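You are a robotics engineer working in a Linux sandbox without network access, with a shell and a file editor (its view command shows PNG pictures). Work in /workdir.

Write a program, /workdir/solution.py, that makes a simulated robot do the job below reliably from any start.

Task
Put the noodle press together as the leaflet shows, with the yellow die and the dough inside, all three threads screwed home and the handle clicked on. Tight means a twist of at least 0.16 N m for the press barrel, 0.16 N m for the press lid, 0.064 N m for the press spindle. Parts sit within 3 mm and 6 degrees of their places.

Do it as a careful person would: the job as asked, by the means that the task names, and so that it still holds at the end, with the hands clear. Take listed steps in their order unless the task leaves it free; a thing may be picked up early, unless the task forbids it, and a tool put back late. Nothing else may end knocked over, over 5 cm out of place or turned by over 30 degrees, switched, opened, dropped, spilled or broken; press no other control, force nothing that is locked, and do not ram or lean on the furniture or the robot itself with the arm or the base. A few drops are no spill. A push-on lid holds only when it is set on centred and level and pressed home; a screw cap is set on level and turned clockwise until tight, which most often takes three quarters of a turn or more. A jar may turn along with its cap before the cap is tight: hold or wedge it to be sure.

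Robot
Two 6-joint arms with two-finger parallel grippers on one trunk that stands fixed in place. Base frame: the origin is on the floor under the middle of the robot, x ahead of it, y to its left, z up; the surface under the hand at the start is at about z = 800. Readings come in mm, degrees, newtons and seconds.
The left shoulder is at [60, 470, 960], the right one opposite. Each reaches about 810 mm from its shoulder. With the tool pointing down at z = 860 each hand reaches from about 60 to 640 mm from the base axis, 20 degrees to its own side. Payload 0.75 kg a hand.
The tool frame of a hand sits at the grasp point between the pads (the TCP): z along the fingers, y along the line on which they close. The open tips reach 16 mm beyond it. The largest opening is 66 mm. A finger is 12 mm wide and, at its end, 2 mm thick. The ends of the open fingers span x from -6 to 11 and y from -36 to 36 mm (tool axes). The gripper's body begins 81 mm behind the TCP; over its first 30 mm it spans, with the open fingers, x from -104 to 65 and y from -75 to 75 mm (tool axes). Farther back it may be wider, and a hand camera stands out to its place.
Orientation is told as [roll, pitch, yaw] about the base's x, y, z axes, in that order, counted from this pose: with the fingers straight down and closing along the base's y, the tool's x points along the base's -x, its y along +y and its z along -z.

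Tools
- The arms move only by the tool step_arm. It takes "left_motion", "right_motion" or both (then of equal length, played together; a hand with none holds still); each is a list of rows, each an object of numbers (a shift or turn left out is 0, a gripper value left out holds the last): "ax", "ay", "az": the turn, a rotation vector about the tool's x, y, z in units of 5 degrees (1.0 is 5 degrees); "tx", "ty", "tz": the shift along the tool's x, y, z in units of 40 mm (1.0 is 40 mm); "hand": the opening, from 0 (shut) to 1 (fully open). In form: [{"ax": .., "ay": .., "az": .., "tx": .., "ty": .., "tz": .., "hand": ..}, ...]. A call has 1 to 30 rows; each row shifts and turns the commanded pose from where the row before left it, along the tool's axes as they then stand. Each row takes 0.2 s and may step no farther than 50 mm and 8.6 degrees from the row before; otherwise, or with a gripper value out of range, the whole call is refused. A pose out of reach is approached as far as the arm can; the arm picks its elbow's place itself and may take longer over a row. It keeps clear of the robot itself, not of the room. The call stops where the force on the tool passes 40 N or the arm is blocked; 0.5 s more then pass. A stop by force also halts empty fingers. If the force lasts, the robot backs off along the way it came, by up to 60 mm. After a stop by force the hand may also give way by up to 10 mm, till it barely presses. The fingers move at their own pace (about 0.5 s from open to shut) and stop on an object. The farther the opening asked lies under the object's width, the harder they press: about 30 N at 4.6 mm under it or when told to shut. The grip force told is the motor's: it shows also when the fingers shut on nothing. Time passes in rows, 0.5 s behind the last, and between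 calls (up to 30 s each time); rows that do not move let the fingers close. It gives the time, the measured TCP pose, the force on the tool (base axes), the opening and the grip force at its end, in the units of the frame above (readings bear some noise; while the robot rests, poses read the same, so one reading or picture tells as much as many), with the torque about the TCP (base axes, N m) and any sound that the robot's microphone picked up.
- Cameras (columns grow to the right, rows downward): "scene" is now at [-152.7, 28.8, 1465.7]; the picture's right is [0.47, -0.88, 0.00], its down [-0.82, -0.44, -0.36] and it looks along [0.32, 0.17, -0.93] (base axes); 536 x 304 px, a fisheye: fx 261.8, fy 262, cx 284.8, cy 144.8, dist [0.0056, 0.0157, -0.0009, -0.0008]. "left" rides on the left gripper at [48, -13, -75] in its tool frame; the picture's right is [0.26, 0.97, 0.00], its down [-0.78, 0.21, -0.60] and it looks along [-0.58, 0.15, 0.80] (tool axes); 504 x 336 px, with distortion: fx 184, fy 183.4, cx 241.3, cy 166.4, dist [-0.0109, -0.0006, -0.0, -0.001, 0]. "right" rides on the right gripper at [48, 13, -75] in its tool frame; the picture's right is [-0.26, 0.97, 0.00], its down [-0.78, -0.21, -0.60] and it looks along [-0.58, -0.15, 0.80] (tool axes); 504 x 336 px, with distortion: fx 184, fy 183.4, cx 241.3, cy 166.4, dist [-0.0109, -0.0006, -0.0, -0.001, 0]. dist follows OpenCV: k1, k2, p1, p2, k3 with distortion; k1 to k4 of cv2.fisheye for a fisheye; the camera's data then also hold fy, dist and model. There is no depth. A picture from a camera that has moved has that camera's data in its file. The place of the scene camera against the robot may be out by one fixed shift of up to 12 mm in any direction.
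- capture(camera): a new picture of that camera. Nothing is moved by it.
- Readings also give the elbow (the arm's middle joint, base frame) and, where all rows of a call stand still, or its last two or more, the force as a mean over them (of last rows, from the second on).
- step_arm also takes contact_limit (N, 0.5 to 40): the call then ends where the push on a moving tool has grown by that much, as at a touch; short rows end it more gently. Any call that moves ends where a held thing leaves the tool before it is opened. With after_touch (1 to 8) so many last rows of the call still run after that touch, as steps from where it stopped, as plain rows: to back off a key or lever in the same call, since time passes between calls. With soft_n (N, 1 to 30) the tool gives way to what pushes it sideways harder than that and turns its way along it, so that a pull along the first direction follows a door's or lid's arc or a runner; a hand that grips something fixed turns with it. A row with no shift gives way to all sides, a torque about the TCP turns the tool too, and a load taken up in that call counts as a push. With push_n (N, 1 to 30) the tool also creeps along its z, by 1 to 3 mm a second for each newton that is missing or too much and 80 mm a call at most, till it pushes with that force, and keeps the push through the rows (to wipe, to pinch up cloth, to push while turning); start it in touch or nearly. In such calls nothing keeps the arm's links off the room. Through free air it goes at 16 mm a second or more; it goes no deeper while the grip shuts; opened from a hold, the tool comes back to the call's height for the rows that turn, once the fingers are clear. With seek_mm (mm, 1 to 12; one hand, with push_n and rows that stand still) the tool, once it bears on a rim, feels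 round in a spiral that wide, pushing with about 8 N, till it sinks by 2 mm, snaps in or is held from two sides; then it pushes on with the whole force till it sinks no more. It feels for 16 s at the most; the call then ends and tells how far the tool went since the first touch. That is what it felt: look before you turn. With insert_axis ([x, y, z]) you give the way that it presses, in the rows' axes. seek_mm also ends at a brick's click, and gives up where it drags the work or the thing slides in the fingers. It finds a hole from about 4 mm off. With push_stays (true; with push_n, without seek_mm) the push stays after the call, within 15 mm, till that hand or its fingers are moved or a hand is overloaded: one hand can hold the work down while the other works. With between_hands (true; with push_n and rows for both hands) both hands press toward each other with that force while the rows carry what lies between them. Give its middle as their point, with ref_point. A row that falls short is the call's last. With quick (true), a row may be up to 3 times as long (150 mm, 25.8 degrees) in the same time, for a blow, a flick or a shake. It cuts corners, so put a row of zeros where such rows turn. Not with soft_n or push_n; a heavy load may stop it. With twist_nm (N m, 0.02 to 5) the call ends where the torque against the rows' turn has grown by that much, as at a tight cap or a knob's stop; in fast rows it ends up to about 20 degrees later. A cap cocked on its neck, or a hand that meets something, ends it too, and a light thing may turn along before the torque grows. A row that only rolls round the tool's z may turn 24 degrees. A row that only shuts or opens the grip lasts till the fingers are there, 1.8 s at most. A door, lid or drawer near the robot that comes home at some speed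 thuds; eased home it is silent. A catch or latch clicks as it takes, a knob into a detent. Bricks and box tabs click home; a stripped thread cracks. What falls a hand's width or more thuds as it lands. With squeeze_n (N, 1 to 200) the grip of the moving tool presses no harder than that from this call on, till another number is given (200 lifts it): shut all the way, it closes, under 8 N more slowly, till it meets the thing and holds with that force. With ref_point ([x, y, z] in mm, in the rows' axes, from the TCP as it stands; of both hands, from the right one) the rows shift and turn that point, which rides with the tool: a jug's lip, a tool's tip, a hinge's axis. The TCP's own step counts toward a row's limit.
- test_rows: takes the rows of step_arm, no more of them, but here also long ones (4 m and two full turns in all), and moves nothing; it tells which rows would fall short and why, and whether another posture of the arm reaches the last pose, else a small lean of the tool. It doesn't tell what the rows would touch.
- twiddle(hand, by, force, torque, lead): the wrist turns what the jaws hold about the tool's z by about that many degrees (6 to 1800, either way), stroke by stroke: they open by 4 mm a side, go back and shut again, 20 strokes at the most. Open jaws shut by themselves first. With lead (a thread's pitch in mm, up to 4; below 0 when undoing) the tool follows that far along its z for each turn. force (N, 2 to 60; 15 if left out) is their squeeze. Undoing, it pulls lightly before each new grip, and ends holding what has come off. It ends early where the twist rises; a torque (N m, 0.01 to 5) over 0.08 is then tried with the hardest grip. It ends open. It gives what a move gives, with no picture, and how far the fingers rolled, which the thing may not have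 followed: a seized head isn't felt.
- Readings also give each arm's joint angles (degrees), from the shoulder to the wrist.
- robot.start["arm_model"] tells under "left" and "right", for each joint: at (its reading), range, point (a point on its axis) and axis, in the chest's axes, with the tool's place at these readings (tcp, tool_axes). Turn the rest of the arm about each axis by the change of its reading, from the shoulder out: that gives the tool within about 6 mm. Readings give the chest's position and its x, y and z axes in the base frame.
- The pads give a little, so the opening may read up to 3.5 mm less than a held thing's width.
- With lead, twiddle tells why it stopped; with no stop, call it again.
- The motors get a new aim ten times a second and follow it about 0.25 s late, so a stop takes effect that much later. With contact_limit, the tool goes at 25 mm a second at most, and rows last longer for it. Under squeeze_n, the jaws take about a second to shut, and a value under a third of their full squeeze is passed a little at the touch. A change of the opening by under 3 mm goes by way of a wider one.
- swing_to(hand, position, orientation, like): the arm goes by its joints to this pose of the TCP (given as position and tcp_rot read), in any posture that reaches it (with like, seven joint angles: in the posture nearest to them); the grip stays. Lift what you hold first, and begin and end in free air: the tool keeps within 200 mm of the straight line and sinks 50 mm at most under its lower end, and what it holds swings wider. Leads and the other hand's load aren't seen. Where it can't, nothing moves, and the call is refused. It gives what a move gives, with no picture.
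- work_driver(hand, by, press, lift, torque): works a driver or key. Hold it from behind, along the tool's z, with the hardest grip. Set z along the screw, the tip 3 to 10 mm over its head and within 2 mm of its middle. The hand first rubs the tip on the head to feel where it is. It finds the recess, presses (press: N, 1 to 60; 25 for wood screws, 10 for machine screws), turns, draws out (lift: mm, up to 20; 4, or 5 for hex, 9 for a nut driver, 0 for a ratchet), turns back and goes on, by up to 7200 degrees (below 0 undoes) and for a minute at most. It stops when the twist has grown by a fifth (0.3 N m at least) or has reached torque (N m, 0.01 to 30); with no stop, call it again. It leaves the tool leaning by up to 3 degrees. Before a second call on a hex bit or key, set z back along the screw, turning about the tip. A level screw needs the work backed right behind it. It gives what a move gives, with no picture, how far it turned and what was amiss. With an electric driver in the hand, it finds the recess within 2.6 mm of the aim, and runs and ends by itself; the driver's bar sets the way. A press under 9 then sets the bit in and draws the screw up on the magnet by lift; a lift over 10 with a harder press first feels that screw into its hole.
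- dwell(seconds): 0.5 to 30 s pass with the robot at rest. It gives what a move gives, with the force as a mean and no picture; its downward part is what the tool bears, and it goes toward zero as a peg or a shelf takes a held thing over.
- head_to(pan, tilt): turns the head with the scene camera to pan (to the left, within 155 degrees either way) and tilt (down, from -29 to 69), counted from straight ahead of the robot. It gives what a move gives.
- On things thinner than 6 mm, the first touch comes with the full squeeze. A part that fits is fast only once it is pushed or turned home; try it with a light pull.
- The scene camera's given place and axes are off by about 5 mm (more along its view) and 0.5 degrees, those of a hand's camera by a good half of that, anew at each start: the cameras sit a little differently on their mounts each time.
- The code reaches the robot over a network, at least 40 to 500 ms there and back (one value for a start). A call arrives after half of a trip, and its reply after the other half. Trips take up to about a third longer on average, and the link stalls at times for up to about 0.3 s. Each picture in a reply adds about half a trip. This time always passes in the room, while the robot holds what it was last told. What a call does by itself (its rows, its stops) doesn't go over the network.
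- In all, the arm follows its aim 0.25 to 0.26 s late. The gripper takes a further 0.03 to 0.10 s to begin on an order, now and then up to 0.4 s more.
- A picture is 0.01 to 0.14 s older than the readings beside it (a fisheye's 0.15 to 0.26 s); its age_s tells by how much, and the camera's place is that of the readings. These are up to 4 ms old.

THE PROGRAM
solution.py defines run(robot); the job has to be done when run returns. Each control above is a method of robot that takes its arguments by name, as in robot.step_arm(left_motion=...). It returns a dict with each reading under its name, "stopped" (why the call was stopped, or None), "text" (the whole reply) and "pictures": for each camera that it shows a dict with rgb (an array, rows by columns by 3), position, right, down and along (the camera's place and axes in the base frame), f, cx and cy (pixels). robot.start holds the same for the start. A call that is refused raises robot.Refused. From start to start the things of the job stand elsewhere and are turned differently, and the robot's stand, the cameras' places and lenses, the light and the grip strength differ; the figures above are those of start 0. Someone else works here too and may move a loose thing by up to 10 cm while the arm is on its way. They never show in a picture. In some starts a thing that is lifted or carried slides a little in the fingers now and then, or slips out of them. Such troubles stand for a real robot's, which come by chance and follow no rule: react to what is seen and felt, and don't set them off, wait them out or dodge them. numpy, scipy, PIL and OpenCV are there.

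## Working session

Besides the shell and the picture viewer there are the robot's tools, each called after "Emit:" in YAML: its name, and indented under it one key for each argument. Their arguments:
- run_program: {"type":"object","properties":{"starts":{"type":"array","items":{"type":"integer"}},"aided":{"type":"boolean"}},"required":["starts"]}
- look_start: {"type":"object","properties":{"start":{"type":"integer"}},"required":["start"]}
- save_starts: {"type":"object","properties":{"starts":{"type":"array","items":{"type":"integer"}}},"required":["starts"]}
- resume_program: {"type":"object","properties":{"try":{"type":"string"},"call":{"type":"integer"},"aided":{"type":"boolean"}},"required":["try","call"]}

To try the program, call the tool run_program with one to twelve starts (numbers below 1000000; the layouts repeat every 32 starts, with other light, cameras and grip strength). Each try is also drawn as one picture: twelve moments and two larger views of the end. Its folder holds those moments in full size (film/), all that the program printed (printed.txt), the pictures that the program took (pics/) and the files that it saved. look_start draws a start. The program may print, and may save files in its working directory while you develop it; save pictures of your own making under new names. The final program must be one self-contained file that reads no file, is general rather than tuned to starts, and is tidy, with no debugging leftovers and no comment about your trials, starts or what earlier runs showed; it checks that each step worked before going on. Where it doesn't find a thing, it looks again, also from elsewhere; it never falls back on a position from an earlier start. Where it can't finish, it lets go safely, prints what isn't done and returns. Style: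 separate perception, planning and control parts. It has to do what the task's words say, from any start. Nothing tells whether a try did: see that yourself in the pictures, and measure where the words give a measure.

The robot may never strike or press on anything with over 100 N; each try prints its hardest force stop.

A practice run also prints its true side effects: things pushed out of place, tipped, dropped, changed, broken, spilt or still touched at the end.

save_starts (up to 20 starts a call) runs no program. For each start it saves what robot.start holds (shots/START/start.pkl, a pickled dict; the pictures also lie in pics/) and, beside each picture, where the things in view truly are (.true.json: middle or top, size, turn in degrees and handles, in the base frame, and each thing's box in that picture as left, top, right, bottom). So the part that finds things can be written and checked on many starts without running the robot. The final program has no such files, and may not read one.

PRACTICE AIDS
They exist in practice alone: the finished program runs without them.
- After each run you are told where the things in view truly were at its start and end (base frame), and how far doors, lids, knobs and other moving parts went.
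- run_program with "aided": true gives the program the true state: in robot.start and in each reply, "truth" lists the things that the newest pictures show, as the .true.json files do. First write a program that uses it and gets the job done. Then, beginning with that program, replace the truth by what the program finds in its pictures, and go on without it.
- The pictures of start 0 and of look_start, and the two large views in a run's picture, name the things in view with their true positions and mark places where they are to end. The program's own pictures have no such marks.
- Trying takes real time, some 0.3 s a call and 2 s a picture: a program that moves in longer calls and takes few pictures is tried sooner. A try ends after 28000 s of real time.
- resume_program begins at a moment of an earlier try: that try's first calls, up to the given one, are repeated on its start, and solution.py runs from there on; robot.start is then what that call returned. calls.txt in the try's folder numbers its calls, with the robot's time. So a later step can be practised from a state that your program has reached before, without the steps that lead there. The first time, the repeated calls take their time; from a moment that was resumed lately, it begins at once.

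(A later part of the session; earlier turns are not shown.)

```bash
cd /workdir && cat src/f_control.py
```

```text
# ======================================================================================
# Control
# ======================================================================================

def told_tool(reply, side):
    turned = Rotation.from_euler("xyz", reply[side + "_tcp_rot"], degrees=True).as_matrix()
    return pose(reply[side + "_position"], turned @ DOWN[:3, :3])


def row(step):
    return dict(zip(("tx", "ty", "tz", "ax", "ay", "az"), map(float, np.r_[step[:3] / 40, step[3:] / 5])))


STILL = {"tz": 0.0}


class Trouble(Exception):
    """Something went wrong that another attempt may mend."""


@dataclass
class Load:
    """A part in a hand."""
    part: Part
    pose: np.ndarray        # in the tool's frame
    width: float


class Hand:
    """Moves one arm to true poses, allowing for the calibration and for the friction of the joints."""
    FRICTION = np.array([0.12, 0.58, 0.42, 0.14, 0.24, 0.08])
    SAG = np.array([0, -0.5, 0.2, 0, 0, 0])

    def __init__(self, robot, side, arm, calibration):
        self.robot, self.side, self.arm, self.calibration = robot, side, arm, calibration
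        self.reach = Reach(side, calibration)
        self.band = self.FRICTION.copy()
        self.wound = np.zeros(6)        # where each joint is in its dead band, from -1 to 1
        self.load = None
        self.read(robot.start)

    def read(self, reply):
        self.reply = reply
        self.q = self.sharpened(np.delete(reply[self.side + "_joint angles"], 2), told_tool(reply, self.side))
        self.opening = reply[self.side + "_opening"]
        self.force = np.array(reply[self.side + "_ft_force"])
        self.torque = np.array(reply[self.side + "_ft_torque"])
        return reply

    def sharpened(self, q, tool):
        """Joint angles near q that agree with the tool's pose, which is told more finely."""
        scale = np.array([1, 1, 1, 2, 2, 2])
        here = self.arm.forward(q)
        jacobian = np.array([offset(here, self.arm.forward(q + 0.01 * e)) * scale for e in np.eye(6)]).T / 0.01
        return q + np.linalg.solve(jacobian.T @ jacobian + 0.3 * np.eye(6), jacobian.T @ (offset(here, tool) * scale))

    @property
    def tool(self):
        return self.calibration.tool(self.side, self.q)

    def call(self, rows, **options):
        return self.read(self.robot.step_arm(**{self.side + "_motion": rows}, **options))

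    def follow(self, path, rest=0, opening=None, **options):
        """Runs through a list of joint readings; False if the arm was stopped on the way."""
        begin, wound = self.q, self.wound
        previous, rows = begin, []
        aim = self.arm.forward(begin + self.SAG + self.band * wound)
        for q in path:
            change = q - previous
            wound = np.where(np.abs(change) > 0.02, np.sign(change), wound)
            goal = self.arm.forward(q + self.SAG + self.band * wound)
            step = offset(aim, goal)
            count = int(np.ceil(max(norm(step[:3]) / 49, norm(step[3:]) / 8.4, 1e-9)))
            for k in range(count):
                part = offset(aim, goal) / (count - k)
                rows.append(row(part))
                aim = nudge(aim, part)
            previous = q
        rows += [STILL] * rest
        if opening is not None:
            rows[0] = dict(rows[0], hand=float(opening / MAX_OPENING))
        for first in range(0, len(rows), 30):
            reply = self.call(rows[first:first + 30], **options)
            if reply["stopped"] or any("out of reach" in key for key in reply):
                self.wound = np.zeros(6)
                return False
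        self.note_lag(begin, path[-1], wound)
        return True

    def note_lag(self, begin, goal, wound):
        """Joints that moved are at the edge of their dead band; the others are somewhere inside it."""
        moved, swung = self.q - begin, np.abs(wound - self.wound)
        if np.abs(moved).max() < 8:
            beyond = np.clip((self.q - goal) * wound, -0.4, 0.4) + 0.03
            self.band = np.clip(self.band - 0.12 * beyond * swung, 0.3 * self.FRICTION, 2 * self.FRICTION)
        inside = np.clip(wound + (goal - self.q) / self.band, -1, 1)
        self.wound = np.where((np.abs(moved) > 0.05) & (moved * wound > 0), wound, inside)

    def line(self, goal, pace=30.0, turn_pace=6.0):
        """Joint readings along the straight way to a true pose, or None if it leaves the arm's reach."""
        start = self.tool
        step = offset(start, goal)
        count = int(np.ceil(max(norm(step[:3]) / pace, norm(step[3:]) / turn_pace, 1e-9)))
        path = [self.calibration.joints(self.side, nudge(start, step * (k + 1) / count)) for k in range(count)]
        return None if any(q is None for q in path) else path

    def slide(self, goal, pace=30.0, **options):
        path = self.line(goal, pace)
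        return path is not None and self.follow(path, **options)

    def approach(self, goal):
        """Glides in along the tool's axis in ever shorter legs; False if it meets something well before the goal."""
        if self.slide(goal @ shift(z=-25), 12):
            for gap in (10, 3, 0):
                leg = goal @ shift(z=-gap)
                if not self.slide(leg, 4, contact_limit=6) and (self.near(goal) or not self.slide(leg, 3, contact_limit=6)):
                    break
        return self.near(goal)

    def near(self, goal):
        return norm(offset(goal, self.tool)[:3] / [4, 5, 4.5]) < 1

    def drag(self, way):
        """Slides what the hand holds along the counter, and then lets the arm's spring relax; gives how far it went."""
        start, asked = self.tool[:3, 3], np.zeros(3)
        for _ in range(4):
            left = (start + way - self.tool[:3, 3]) * [1, 1, 0]
            if norm(left) < 4:
                break
            if not self.slide(pose(left) @ self.tool, 8, rest=1):
                return self.tool[:3, 3] - start
            asked += left
        went = (self.tool[:3, 3] - start) * [1, 1, 0]
        self.slide(pose(went - asked) @ self.tool, 8, rest=1)
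        return went

    def withdraw(self, way):
        """Backs off along a way (in the base frame), as far as the arm reaches."""
        for share in (1, 0.75, 0.5, 0.25):
            if self.reach.joints(pose(share * way) @ self.tool) is not None:
                return self.slide(pose(share * way) @ self.tool, 15, rest=1)
        return False

    def press(self, force, rows=2, **options):
        """Pushes straight down with that force."""
        self.call([STILL] * rows, push_n=force, insert_axis=(-self.tool[2, :3]).tolist(), **options)
        self.wound = np.zeros(6)
        return self.reply

    def twiddle(self, **options):
        self.wound = np.zeros(6)
        return self.read(self.robot.twiddle(hand=self.side, **options))

    def travel(self, corners, pace=40.0):
        """Moves by the joints through those postures; False if the arm was stopped or did not get there."""
        path = []
        for a, b in zip([self.q] + corners, corners):
            if np.abs(b - a).max() > 0.01:
                path += self.reach.between(a, b, pace)
        if path and not self.follow(path, rest=1):
            return False
        if np.abs(self.q - corners[-1]).max() > 20:
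            goal = self.arm.forward(corners[-1] + self.SAG)
            turned = Rotation.from_matrix(goal[:3, :3] @ DOWN[:3, :3].T).as_euler("xyz", degrees=True)
            try:
                self.read(self.robot.swing_to(hand=self.side, position=goal[:3, 3].tolist(), orientation=turned.tolist(),
                                              like=np.insert(corners[-1], 2, 0).tolist()))
            except self.robot.Refused:
                return False
            self.wound = np.zeros(6)
        return np.abs(self.q - corners[-1]).max() <= 20

    def open_to(self, width, **options):
        return self.call([{"hand": float(np.clip(width / MAX_OPENING, 0, 1))}], **options)

    def look(self):
        picture = self.robot.capture(camera=self.side)["pictures"][self.side]
        self.q = self.sharpened(self.q, told_pose(picture) @ inv(self.calibration.mounts[self.side]))
        return View(picture, self.calibration.camera(self.side, self.q), placed(fingers(self.opening), self.tool))


class Body:
    """Brings the arms where they are wanted, one at a time, and uses their cameras to keep the scene true."""
    SIDES = {"right": -1, "left": 1}
    FIRST_VIEWS = {"left": ((290, 30), (230, 35), (200, 20), (200, 45), (200, 30)),
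                   "right": ((300, 45), (240, 45), (220, 35), (220, 55), (220, 45))}

    def __init__(self, robot):
        self.robot = robot
        reply = robot.dwell(seconds=1)
        arms = {side: Arm(side, robot.start) for side in self.SIDES}
        pictures = {side: robot.capture(camera=side)["pictures"][side] for side in self.SIDES}
        mounts = {side: inv(told_tool(reply, side)) @ told_pose(pictures[side]) for side in self.SIDES}
        self.calibration = Calibration(arms, mounts)
        for side in self.SIDES:
            self.calibration.set_mount(side, *fit_mount([(pictures[side], reply[side + "_opening"])], mounts[side]))
        self.hands = {side: Hand(robot, side, arms[side], self.calibration) for side in self.SIDES}
        self.scene = Scene(self.calibration)
        self.out = set(self.SIDES)      # the arms that are not parked
        self.head_shift = np.eye(4)

    def go(self, hand, q):
        """Travels to a posture round the things; False if there is no way."""
        load = hand.load and apply(hand.load.pose, hand.load.part.skin[::3])
        corners = q is not None and hand.reach.route(hand.q, q, hand.opening, self.scene.obstacles(), load)
        if corners and not hand.travel(corners):
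            raise Trouble("the arm was stopped on its way")
        return bool(corners)

    def reach(self, hand, tool):
        if not self.go(hand, hand.reach.joints(tool)):
            raise Trouble("there is no way for the arm")

    def park(self, but=None):
        for side in sorted(self.out - {but}):
            self.reach(self.hands[side], pose((270, 470 * self.SIDES[side], 1130), DOWN))
            self.out.remove(side)

    def hand(self, side):
        """The hand of that side, once the other is out of its way."""
        self.park(but=side)
        self.out.add(side)
        return self.hands[side]

    def head_view(self, pan=8):
        self.park()
        self.robot.head_to(pan=pan, tilt=46)
        self.robot.dwell(seconds=0.5)
        picture = self.robot.capture(camera="scene")["pictures"]["scene"]
        return View(picture, self.head_shift @ told_pose(picture))

    def view(self, hand, target, distance, slant=33.0, earlier=(), screens=()):
        """A view of a point, from another side than the earlier views; None if the hand gets to no such place."""
        sights = [unit(target - view.eye) for view in earlier]
        postures = hand.reach.viewpoints(target, distance, self.scene.obstacles(), list(screens), hand.q, sights, slant)
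        return hand.look() if any(self.go(hand, q) for q in islice(postures, 4)) else None

    def overview(self, hand):
        """Views of the hand's half of the counter from high up, with the readings at which they were taken."""
        shots = []
        for y, lean in ((420, -10), (420, 22), (170, 22), (170, -10)):
            if self.go(hand, hand.reach.joints(pose((290, y * self.SIDES[hand.side], 1140), aimed(0, lean)))):
                shots.append((hand.look(), hand.q))
        return shots

    def sight_press(self, hand, view):
        """Finds the press in a hand's newest view and corrects the calibration by it; gives its pose as seen, or None."""
        carried = placed(hand.load.part.solids, hand.tool @ hand.load.pose) if hand.load else []
        fit = self.scene.find_press(view, carried)
        if fit.score < STAND.sure:
            return None
        seen = inv(view.camera) @ fit.pose
        if not self.calibration.observe(hand.side, hand.q, seen, fit.information):
            self.calibration.set_stand(fit.pose, 8, 4)
            self.calibration.loosen_arm(hand.side, 0.3)
            self.calibration.observe(hand.side, hand.q, seen, fit.information)
        view.move(self.calibration.camera(hand.side, hand.q))
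        return view.camera @ seen

    def calibrate(self, hand):
        """Views the stand from several sides; gives the views with their readings."""
        shots, sightings = [], 0
        for distance, slant in self.FIRST_VIEWS[hand.side] * 2:
            view = self.view(hand, apply(self.scene.stand, 70 * Z), distance, slant, [view for view, _ in shots])
            if view is not None:
                shots.append((view, hand.q))
                sightings += self.sight_press(hand, view) is not None
            if sightings == 5:
                return shots
        if sightings < 2:
            raise Trouble(f"the {hand.side} hand's camera does not find the stand")
        return shots

    def survey(self):
        """Finds the stand, calibrates the arms on it, maps the counter and finds the things on it."""
        scene = self.scene
        for pan in (8, -15, 30):
            head = self.head_view(pan)
            stand = find_large(head, STAND, tiles((200, 650), (-300, 600), 150, COUNTER), 75)
            if stand.score > STAND.sure - 0.1:
                break
        else:
            raise Trouble("the stand is not to be seen")
        self.calibration.set_stand(stand.pose, 10, 4)
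        leaflet = find_large(head, LEAFLET, tiles((400, 800), (200, 700), 100, COUNTER), 50, scene.things())
        if leaflet.score > LEAFLET.sure:
            scene.places[LEAFLET] = leaflet.pose
        shots = {side: self.overview(self.hand(side)) + self.calibrate(self.hands[side]) for side in self.SIDES}
        for side in self.SIDES:
            for view, q in shots[side]:
                view.move(self.calibration.camera(side, q))
        views = [view for side in self.SIDES for view, _ in shots[side]]
        if norm(scene.stand[:3, 3] - stand.pose[:3, 3]) < 28:
            self.head_shift = pose(scene.stand[:3, 3] - stand.pose[:3, 3])
            head.move(self.head_shift @ head.camera)
            scene.places = {part: self.head_shift @ where for part, where in scene.places.items()}
        scene.ground = Ground(views, scene.things(), scene.stand)
        wide = [view for side in self.SIDES for view, _ in shots[side][:4]]
        scene.take_stock(PARTS, [head] + wide, [head] + views)
        scene.take_stock([HOLDER], [head], [head] + views)

    def search(self, part):
        """Looks for a part all over the counter."""
        views = [self.head_view()] + [view for side in self.SIDES for view, _ in self.overview(self.hand(side))]
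        self.scene.take_stock([part], views, views)
        if part not in self.scene.places:
            raise Trouble(f"the {part.name} is not to be seen")

    def inspect(self, hand, part):
        """Looks closely at a loose part from two sides; gives the views, or None if it is not where it was."""
        scene, views = self.scene, []
        where = scene.places[part]
        middle, screens = part.middle(where), scene.things(part)
        for distance in (230, 180):
            views += filter(None, [self.view(hand, middle, distance, earlier=views, screens=screens)])
        if not views:
            raise Trouble(f"the camera does not get near the {part.name}")
        fit = examine(part, views, np.r_[middle[:2], max(part.lowest(where), COUNTER)], 60, screens, guesses=[where])
        if fit.score > part.sure and scene.possible(part, fit.pose):
            scene.places[part] = settled(part, fit.pose, views, screens)
            return views if norm(part.middle(fit.pose) - middle) < 35 else None
        del scene.places[part]
        return None
```

```bash
cd /workdir && cat src/g_job.py src/d_scene.py
```

```text
# ======================================================================================
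# The job
# ======================================================================================

class Job:
    """Goes through the leaflet, checks each step, and tries it again if it failed."""
    ATTEMPTS = 6

    def __init__(self, robot):
        self.robot, self.body = robot, Body(robot)
        self.scene, self.calibration = self.body.scene, self.body.calibration
        self.planner = Planner(self.scene, {side: hand.reach for side, hand in self.body.hands.items()})
        self.done = []

    def work(self):
        if self.attempt("survey", self.body.survey):
            for step in STEPS:
                if not self.attempt(step.part.name, self.carry_out, step):
                    break
                self.done.append(step)
        self.attempt("clearing the hands", self.let_go)

    def attempt(self, name, action, *arguments):
        for _ in range(self.ATTEMPTS):
            try:
                action(*arguments)
                return True
            except (Trouble, self.robot.Refused) as trouble:
                print(f"{name}: {trouble}")
                self.recover()
        return False

    def recover(self):
        """Notes what was lost from the hands and backs them off."""
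        reply = self.robot.dwell(seconds=0.5)
        for side in sorted(self.body.out):
            hand = self.body.hands[side]
            hand.read(reply)
            if hand.load and hand.opening < 3:
                part, where = hand.load.part, hand.tool @ hand.load.pose
                self.scene.places[part], hand.load = shift(z=COUNTER - part.lowest(where)) @ where, None
            if hand.load:
                hand.withdraw(30 * Z)
            else:
                hand.withdraw(-30 * hand.tool[:3, 2])
                hand.open_to(MAX_OPENING)

    def let_go(self):
        for hand in self.body.hands.values():
            if hand.load:
                self.put_down(hand)
        self.body.park()

    def carry_out(self, step):
        if step.part not in self.scene.fitted:
            hand = next((hand for hand in self.body.hands.values() if hand.load), None)
            if hand is None:
                self.make_room(step)
                hand = self.fetch(step)
            self.set_on(step, hand)
        if step.twist:
            self.screw(step)
        if step.part is HANDLE:
            self.click(step)

    # ---- fetching ----

    def plan_fetch(self, step):
        """The grasp to take a part with, and whether it can be set on with that grasp."""
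        cost, grasp = self.planner.direct(step)
        if cost > 3.5:
            first_leg, detour = self.planner.relay(step.part)
            if first_leg + 2 < cost:
                return detour, False
        if grasp is None:
            raise Trouble("there is no way to grasp it")
        return grasp, True

    def fetch(self, step):
        """Gets a part into a hand that can set it on, if need be by way of a better place on the counter."""
        part = step.part
        for _ in range(6):
            if part not in self.scene.places:
                self.body.search(part)
            middle = part.middle(self.scene.places[part])
            hand = self.body.hand("left" if middle[1] > -20 else "right")
            views = self.body.inspect(hand, part)
            if views:
                grasp, direct = self.plan_fetch(step)
                hand = self.body.hand(grasp.side)
                self.pick(hand, part, grasp, views)
                if direct:
                    return hand
                self.put_down(hand)
        raise Trouble("it does not get into the hand as it should")

    def pick(self, hand, part, grasp, views):
        screens = self.scene.things(part)
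        hand.open_to(grasp.opening)
        self.body.reach(hand, grasp.tool @ shift(z=-STANDOFF))
        view = hand.look()
        near = refine([view], part.solids, grasp.where, (6, 6, 6, 2, 2, 2), (6, 4, 3, 2, 1, 0.8), screens)
        if near.score < part.sure - 0.12:
            raise Trouble("it is no longer where it was")
        fit = refine(views + [view], part.solids, near.pose, (5, 5, 5, 4, 4, 4), (3, 2, 1.5, 1, 0.8), screens, slack=3)
        grasp.where = levelled(part, fit.pose)
        if not hand.approach(grasp.tool):
            self.planner.blocked.append(grasp.tool)
            raise Trouble("the fingers met something on the way to it")
        self.close_on(hand, grasp)
        held = inv(hand.tool) @ grasp.where
        hand.load = Load(part, shift(y=-(held @ grasp.grip.tool @ PINCH)[1, 3]) @ held, grasp.grip.width)
        del self.scene.places[part]
        hand.withdraw(50 * Z)
        self.check_load(hand, hand.look())

    def close_on(self, hand, grasp):
        hand.open_to(0)
        if not -5 < hand.opening - grasp.grip.width < 3:
            self.planner.blocked.append(grasp.tool)
            hand.open_to(grasp.opening)
            raise Trouble("the fingers did not close on it as they should")

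    def check_load(self, hand, view):
        """Makes sure that the part is still in the hand, and sees how it sits there."""
        if hand.opening < 3:
            raise Trouble("it slipped out of the fingers")
        fit = refit_held(view, hand.load.part, hand.tool, hand.load.pose, self.scene.things())
        if fit.score > 0.25:
            hand.load.pose = fit.pose

    def release(self, hand):
        hand.open_to(hand.load.width + 6)
        hand.load = None
        hand.withdraw(-STANDOFF * hand.tool[:3, 2])

    def put_down(self, hand):
        load = hand.load
        _, where = self.planner.putting_down(hand.side, load.part, inv(load.pose), load.width, self.planner.rests(load.part))
        if where is None:
            raise Trouble("there is no room to put it down")
        self.body.reach(hand, shift(z=30) @ where @ inv(load.pose))
        self.check_load(hand, hand.look())
        self.lower(hand, where, 12, -10)
        self.scene.places[load.part] = hand.tool @ load.pose
        self.release(hand)

    def lower(self, hand, where, free, end, within=np.inf):
        """Brings the held part down till it touches, from free to end above a pose, centred over it to within that much."""
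        def miss():
            return (hand.tool @ hand.load.pose - where)[:3, 3]

        def tool(height):
            return pose(where[:3, 2] * height) @ where @ inv(hand.load.pose)

        for _ in range(4):
            hand.slide(tool(free), 6)
            if norm(np.cross(miss(), where[:3, 2])) < within:
                break
        for _ in range(3):
            before = miss()[2]
            if hand.slide(tool(end), 3, contact_limit=4) or before - miss()[2] < 1:
                break
        if hand.opening < 3:
            raise Trouble("it slipped out of the fingers")

    # ---- setting on ----

    def line_up(self, step, hand):
        """Holds the part over the press; gives the press's pose and the part's turn against it."""
        load, part = hand.load, step.part
        for _ in range(3):
            stand = self.scene.stand
            _, where = self.planner.setting_on(hand.side, step, inv(load.pose), load.width)
            if where is None:
                self.put_down(hand)
                raise Trouble("it cannot be set on the way it is held")
            spin = pose(rotation=inv(stand) @ where)
            self.body.reach(hand, stand @ shift(z=step.hover) @ spin @ inv(load.pose))
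            before = load.pose
            seat = self.sight(hand)
            if norm(seat[:3, 3] - stand[:3, 3]) < 12 and angle_between(before[:3, 2], load.pose[:3, 2]) < 8:
                hand.slide(seat @ shift(z=step.rim + 9) @ spin @ inv(load.pose), 8, rest=1)
                return self.sight(hand, refit=not step.inside), spin
        raise Trouble("it does not line up with the press")

    def sight(self, hand, refit=True):
        """Looks at the press, and at the part in the hand if there is one; gives the press's pose."""
        self.view = view = hand.look()
        self.calibration.loosen_stand(0.7, 0.3)
        if hand.load and refit:
            self.check_load(hand, view)
        seat = self.body.sight_press(hand, view)
        if seat is None:
            raise Trouble("the press is not where it was")
        return seat

    def set_on(self, step, hand):
        """Lowers the part by touch; if it lands on the rim, it is lifted and aimed anew, and at last it feels round."""
        load = hand.load
        seat, spin = self.line_up(step, hand)
        lowest = self.planner.lowest_level(step, seat @ spin, inv(load.pose), load.width)
        for attempt in range(5):
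            if attempt == (1 if step.inside else 3):
                hand.press(4, seek_mm=4)
            else:
                self.lower(hand, seat @ spin, step.rim + 4, lowest - 6 * (lowest <= step.rest), 1.0)
            seat = self.sight(hand, refit=not step.inside)
            if step.entered(inv(seat) @ hand.tool @ load.pose, 1.3 + 0.3 * attempt):
                break
        else:
            raise Trouble("it does not go on")
        self.scene.fitted[step.part] = shift(z=step.rest) @ spin
        self.release(hand)
        self.check_seat(step, hand)

    def measure(self, step, hand, view):
        """The fit of a part on the press, in the stand's frame."""
        self.calibration.loosen_stand(0.7, 0.5)
        seat = self.body.sight_press(hand, view)
        return Fit(np.eye(4)) if seat is None else self.scene.find_on_press(step, view, seat)

    def check_seat(self, step, hand):
        """Makes sure that a part sits centred and upright on the press; gives its level."""
        part = step.part
        fit = self.measure(step, hand, hand.look())
        if not step.holds(fit):
            view = self.body.view(hand, apply(self.scene.stand, (step.rim + part.height / 3) * Z), 170,
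                                  15 if step.inside else 50)
            fit = self.measure(step, hand, view) if view else fit
        if not step.holds(fit):
            self.scene.places[part] = self.scene.stand @ fit.pose
            del self.scene.fitted[part]
            raise Trouble("it does not sit right on the press")
        self.scene.fitted[part] = shift(z=fit.pose[2, 3]) @ turn(Z, heading(fit.pose[:3, 0]))
        return fit.pose[2, 3]

    # ---- fastening ----

    def screw(self, step):
        part, hand = step.part, self.body.hand("left")
        cost, grasp = self.planner.turning(step, self.scene.fitted[part][2, 3])
        if np.isinf(cost):
            raise Trouble("the hand does not get over it to turn it")
        self.take_hold(hand, grasp)
        upright = inv(self.scene.stand @ shift(z=self.scene.fitted[part][2, 3])) @ grasp.tool
        for _ in range(12):
            reply = hand.twiddle(by=450, force=25, torque=step.twist, lead=step.pitch)
            if reply["stopped"]:
                break
            seat = self.sight(hand)
            fit = self.scene.find_on_press(step, self.view, seat)
            if step.holds(fit):
                self.scene.fitted[part] = shift(z=fit.pose[2, 3])
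                goal = seat @ self.scene.fitted[part] @ upright
                goal = goal @ turn(Z, heading((inv(goal) @ hand.tool)[:3, 0]))
                if norm(offset(goal, hand.tool)[:3]) > 2:
                    hand.slide(goal, 4)
        hand.open_to(grasp.opening)
        hand.withdraw(STANDOFF * Z)
        self.scene.fitted[part] = shift(z=step.home)
        level = self.check_seat(step, hand)
        if "twist" not in str(reply["stopped"]) or level > step.home + 2.5:
            raise Trouble("it is not yet tight")
        self.scene.fitted[part] = shift(z=step.home)
        self.scene.fast.append(part)

    def click(self, step):
        top = self.scene.stand @ shift(z=self.scene.fitted[HANDLE][2, 3] + HANDLE.height)
        _, (side, tool) = self.planner.pressing(top)
        hand = self.body.hand(side)
        hand.open_to(0)
        self.body.reach(hand, shift(z=25) @ tool)
        tool = self.sight(hand) @ inv(self.scene.stand) @ tool
        hand.slide(shift(z=8) @ tool, 8)
        hand.slide(shift(z=-4) @ tool, 4, contact_limit=4)
        for force in (10, 18, 28):
            if "click" in hand.press(force, rows=8)["text"]:
                break
        hand.withdraw(35 * Z)
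        hand.open_to(MAX_OPENING)
        if self.check_seat(step, hand) > step.home + 2:
            raise Trouble("it has not clicked on")

    def make_room(self, step):
        """Slides the press to where the arms can work on it, if they can hardly do so where it stands."""
        handhold = BARREL if BARREL in self.scene.fast else STAND
        plan = step.part not in (BARREL, HANDLE) and self.planner.dragging(handhold)
        if plan:
            grasp, way = plan
            hand = self.body.hand(grasp.side)
            self.take_hold(hand, grasp)
            self.calibration.set_stand(pose(hand.drag(way)) @ self.scene.stand, 5, 4)
            hand.open_to(grasp.opening)
            hand.withdraw(-STANDOFF * hand.tool[:3, 2])
            self.sight(hand)

    def take_hold(self, hand, grasp):
        """Closes the hand on the press."""
        hand.open_to(grasp.opening)
        ways = (grasp.tool @ shift(z=-back) for back in (STANDOFF, 35, 28, 20, 8))
        self.body.reach(hand, next(way for way in ways if hand.reach.joints(way) is not None))
        on_stand = inv(self.scene.stand) @ grasp.where
        grasp.where = self.sight(hand) @ on_stand
        if not hand.approach(grasp.tool):
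            raise Trouble("the fingers met something on the way to it")
        self.close_on(hand, grasp)


def run(robot):
    job = Job(robot)
    job.work()
    missing = [step.part.name for step in STEPS if step not in job.done]
    print("Not done: " + ", ".join(missing) if missing else "The press is put together.")


# ======================================================================================
# Perception: what stands where
# ======================================================================================

def tiles(xs, ys, step, level=COUNTER + BOARD / 2):
    """The middles of the squares that cover a stretch of the counter."""
    return [np.array([x, y, level]) for x in np.arange(*xs, step) + step / 2 for y in np.arange(*ys, step) + step / 2]


def find_large(view, part, centres, reach, screens=()):
    """The best fit of a large upright thing in a single view."""
    fits = [refine([view], part.solids, fit.pose, (15, 15, 5, 0.7, 0.7, 5), (6, 4, 3, 2, 1, 0.8), screens)
            for fit in distinct(part, search(view, part, centres, reach, screens), 3, 1)]
    return max(fits, key=lambda fit: fit.score, default=Fit(np.eye(4)))


def levelled(part, where):
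    """A pose made truly upright if it is nearly so."""
    return about(apply(where, Z * 0.8 * part.height), swing(where[:3, 2], Z)) @ where if tilt(where) < 5.5 else where


def settled(part, where, views, screens):
    """A fitted pose with the right end up, for the parts whose ends look much alike."""
    if part is BARREL and tilt(where) > 60 and thread_on_top(views, where, screens) < 0:
        where = part.upended(where)
    if part in (BARREL, DOUGH) and tilt(where) > 110:
        where = part.upended(where)
    return levelled(part, where)


def refit_held(view, part, tool, held, screens):
    """The fit of a part between the fingers, where it may have slid or swung; its pose is in the tool's frame."""
    solids, fits = placed(part.solids, inv(PINCH) @ held), []
    for slid in [np.eye(4)] + [shift(z=down) @ turn(Y, swung) for down in (0, 7) for swung in (0, -14, 14, -32, 32)][1:]:
        fits.append(refine([view], solids, tool @ PINCH @ slid, (2.5, 0.6, 2.5, 1.5, 4, 1.5), (3, 2, 1.5, 1, 0.8), screens))
        if fits[0].score > part.sure + 0.1:
            break
    best = max(fits, key=lambda fit: fit.score * (1 if fit is fits[0] else 0.8))
    return Fit(inv(tool) @ best.pose @ inv(PINCH) @ held, best.score, best.share)


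class Ground:
    """A map of the counter from the hands' views: where it is bare, and where its front edge runs."""
    CELL = 4.0
    XS, YS = np.arange(132, 780, CELL), np.arange(-520, 760, CELL)

    def __init__(self, views, screens, stand):
        cells = np.stack(np.meshgrid(self.XS, self.YS, [COUNTER + 2], indexing="ij"), -1)[:, :, 0]
        lights = []
        for view in views:
            light, uv = blur(view.rgb.max(2).astype(np.float32), 0.7), view.project(cells)
            hidden = (sample(view.covered(view.screens + screens), uv) > 0) | ((uv < 0) | (uv > view.size - 1)).any(-1)
            hidden |= (cells - view.eye) @ view.camera[:3, 2] < 20
            lights.append(np.ma.array(sample(light / np.percentile(light, 97), uv), mask=hidden))
        lights = np.ma.stack(lights)
        middling = np.ma.median(lights, 0)
        known = np.float32(~np.ma.getmaskarray(middling))
        filled = np.where(known, middling.filled(0), (blur(middling.filled(0) * known, 4) + 1e-3) / (blur(known, 4) + 1e-3))
        self.bright = cv2.morphologyEx(np.uint8(filled > 0.5), cv2.MORPH_OPEN, np.ones((3, 3)))

        darkening = np.ma.clip(np.ma.log((lights[:, :-2] + 0.05) / (lights[:, 2:] + 0.05)), -0.3, 0.3)
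        darkening = darkening[:, :, np.abs(self.YS - 100) < 400].mean((0, 2)).filled(0) * (self.XS[1:-1] < stand[0, 3] - 50)
        self.edge = max(self.XS[1:-1][np.flatnonzero(darkening >= 0.75 * darkening.max())[-1]], BASE_FRONT + 10)
        self.bright[self.XS < self.edge + 8] = 0
        self.rooms = self.CELL * cv2.distanceTransform(np.pad(1 - self.bright, 1), cv2.DIST_L2, 5)[1:-1, 1:-1]

    def _at(self, image, points):
        return image[tuple(np.clip(np.round((points[..., k] - steps[0]) / self.CELL).astype(int), 0, len(steps) - 1)
                           for k, steps in enumerate((self.XS, self.YS)))]

    def room(self, points, overhang=0.0):
        """How far the bare counter reaches round the points."""
        return np.minimum(self._at(self.rooms, points), points[..., 0] - self.edge + overhang)

    def floor(self, points, part, where):
        """The height of the floor under the points, judged by a part that rests on it or on a board."""
        on_board = self._at(self.bright, apply(where, part.skin)).mean() > 0.6 and not 8 < tilt(where) < 70
        return part.lowest(where) + BOARD * self._at(self.bright, points) * (not on_board)


class Scene:
    """What is known of the things on the counter."""
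    DOUBT = 0.04        # a thing seen from afar may score that much less

    def __init__(self, calibration):
        self.calibration = calibration
        self.places = {}        # loose things: their poses
        self.fitted = {}        # parts on the press: their poses in the stand's frame
        self.fast = []          # those of them that are screwed home
        self.ground = None

    @property
    def stand(self):
        return self.calibration.stand()

    def landmark(self):
        """The stand and what is fast on it, in the stand's frame."""
        return STAND.solids + [solid for part in self.fast for solid in placed(part.solids, self.fitted[part])]

    def others(self, *without):
        """The solids of all things but the landmark."""
        poses = {**self.places, **{part: self.stand @ where for part, where in self.fitted.items() if part not in self.fast}}
        return [solid for part, where in poses.items() if part not in without for solid in placed(part.solids, where)]

    def things(self, *without):
        return placed(self.landmark(), self.stand) + self.others(*without)

    def obstacles(self, *without):
        """What to keep clear of on the way: the things, what lies low on the counter, and what stands at its back."""
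        if self.ground is None:
            return self.things(*without) + [box(0, 1500, -1500, 1500, 0, COUNTER + 112)]
        return self.things(*without) + [box(0, 1500, -1500, 1500, 0, COUNTER + 28),
                                        box(self.ground.edge + 470, 1500, -1500, 1500, 0, COUNTER + 300)]

    def find_press(self, view, carried):
        """The fit of the landmark in a view; the search widens till it is found."""
        landmark, screens, fits = self.landmark(), self.others() + carried, []
        for guess in (lambda: self.stand, lambda: search_stand(view, STAND.solids, self.stand, 36),
                      lambda: find_large(view, STAND, [self.stand[:3, 3]], 120, carried).pose):
            fits.append(refine([view], landmark, guess(), screens=screens))
            if fits[-1].score > STAND.sure + 0.15:
                break
        return max(fits, key=lambda fit: fit.score)

    def find_on_press(self, step, view, seat):
        """The fit of a part that was set on, in the stand's frame; seat is the stand's pose in that view."""
        part, spin = step.part, pose(rotation=self.fitted[step.part])
        screens = placed(self.landmark(), seat) + self.others(*self.fitted)
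        levels = [step.home] if step.inside else np.linspace(step.home, step.rim, int((step.rim - step.home) / 7) + 2)
        fits = [refine([view], part.solids, seat @ shift(z=level) @ spin, (1.5, 1.5, 4, 3, 3, 10), (3, 2, 1.5, 1, 0.8), screens)
                for level in levels]
        best = max(fits, key=lambda fit: fit.score)
        return Fit(inv(seat) @ best.pose, best.score, best.share)

    def take_stock(self, parts, searched, views):
        for part in parts:
            fit = self.find(part, searched, views)
            if fit.score > part.sure - self.DOUBT:
                self.places[part] = settled(part, fit.pose, views, self.things(part))

    def find(self, part, searched, views):
        """Looks for a part all over the counter: the searched views name places, and all views judge them."""
        screens, tried, best = self.things(part), [], Fit(np.eye(4))
        for view in searched:
            size = 180 if view.fisheye else 120
            centres = tiles((self.ground.edge - 10, self.ground.edge + 440), (-460, 660), size) + [apply(self.stand, 70 * Z)]
            centres = np.array(centres)[view.shows(np.array(centres)) | view.fisheye]
            fits = search(view, part, centres, size / 2, screens) if len(centres) else []
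            first = len(tried)
            for fit in fits:
                middle = part.middle(fit.pose)
                if len(tried) >= first + (5 if view.fisheye else 3) or fit.score < 0.4 * fits[0].score:
                    break
                if any(norm(middle - other) < 40 for other in tried):
                    continue
                tried.append(middle)
                seeing = witnesses(part, fit.pose, views, screens)
                if len(seeing) > 1:
                    fit = examine(part, seeing, np.r_[middle[:2], part.lowest(fit.pose)], 30, screens, slack=3)
                    if fit.score > best.score and self.possible(part, fit.pose):
                        best = fit
                    if best.score > part.sure + 0.12:
                        return best
            if best.score > part.sure - self.DOUBT:
                break
        return best

    def possible(self, part, where):
        """Whether the part could be there: not sunk into the counter or into another thing."""
        middle = part.middle(where)[None]
        return part.lowest(where) > COUNTER - 16 and all(solid.distance(middle)[0] > 0 for solid in self.things(part))
```

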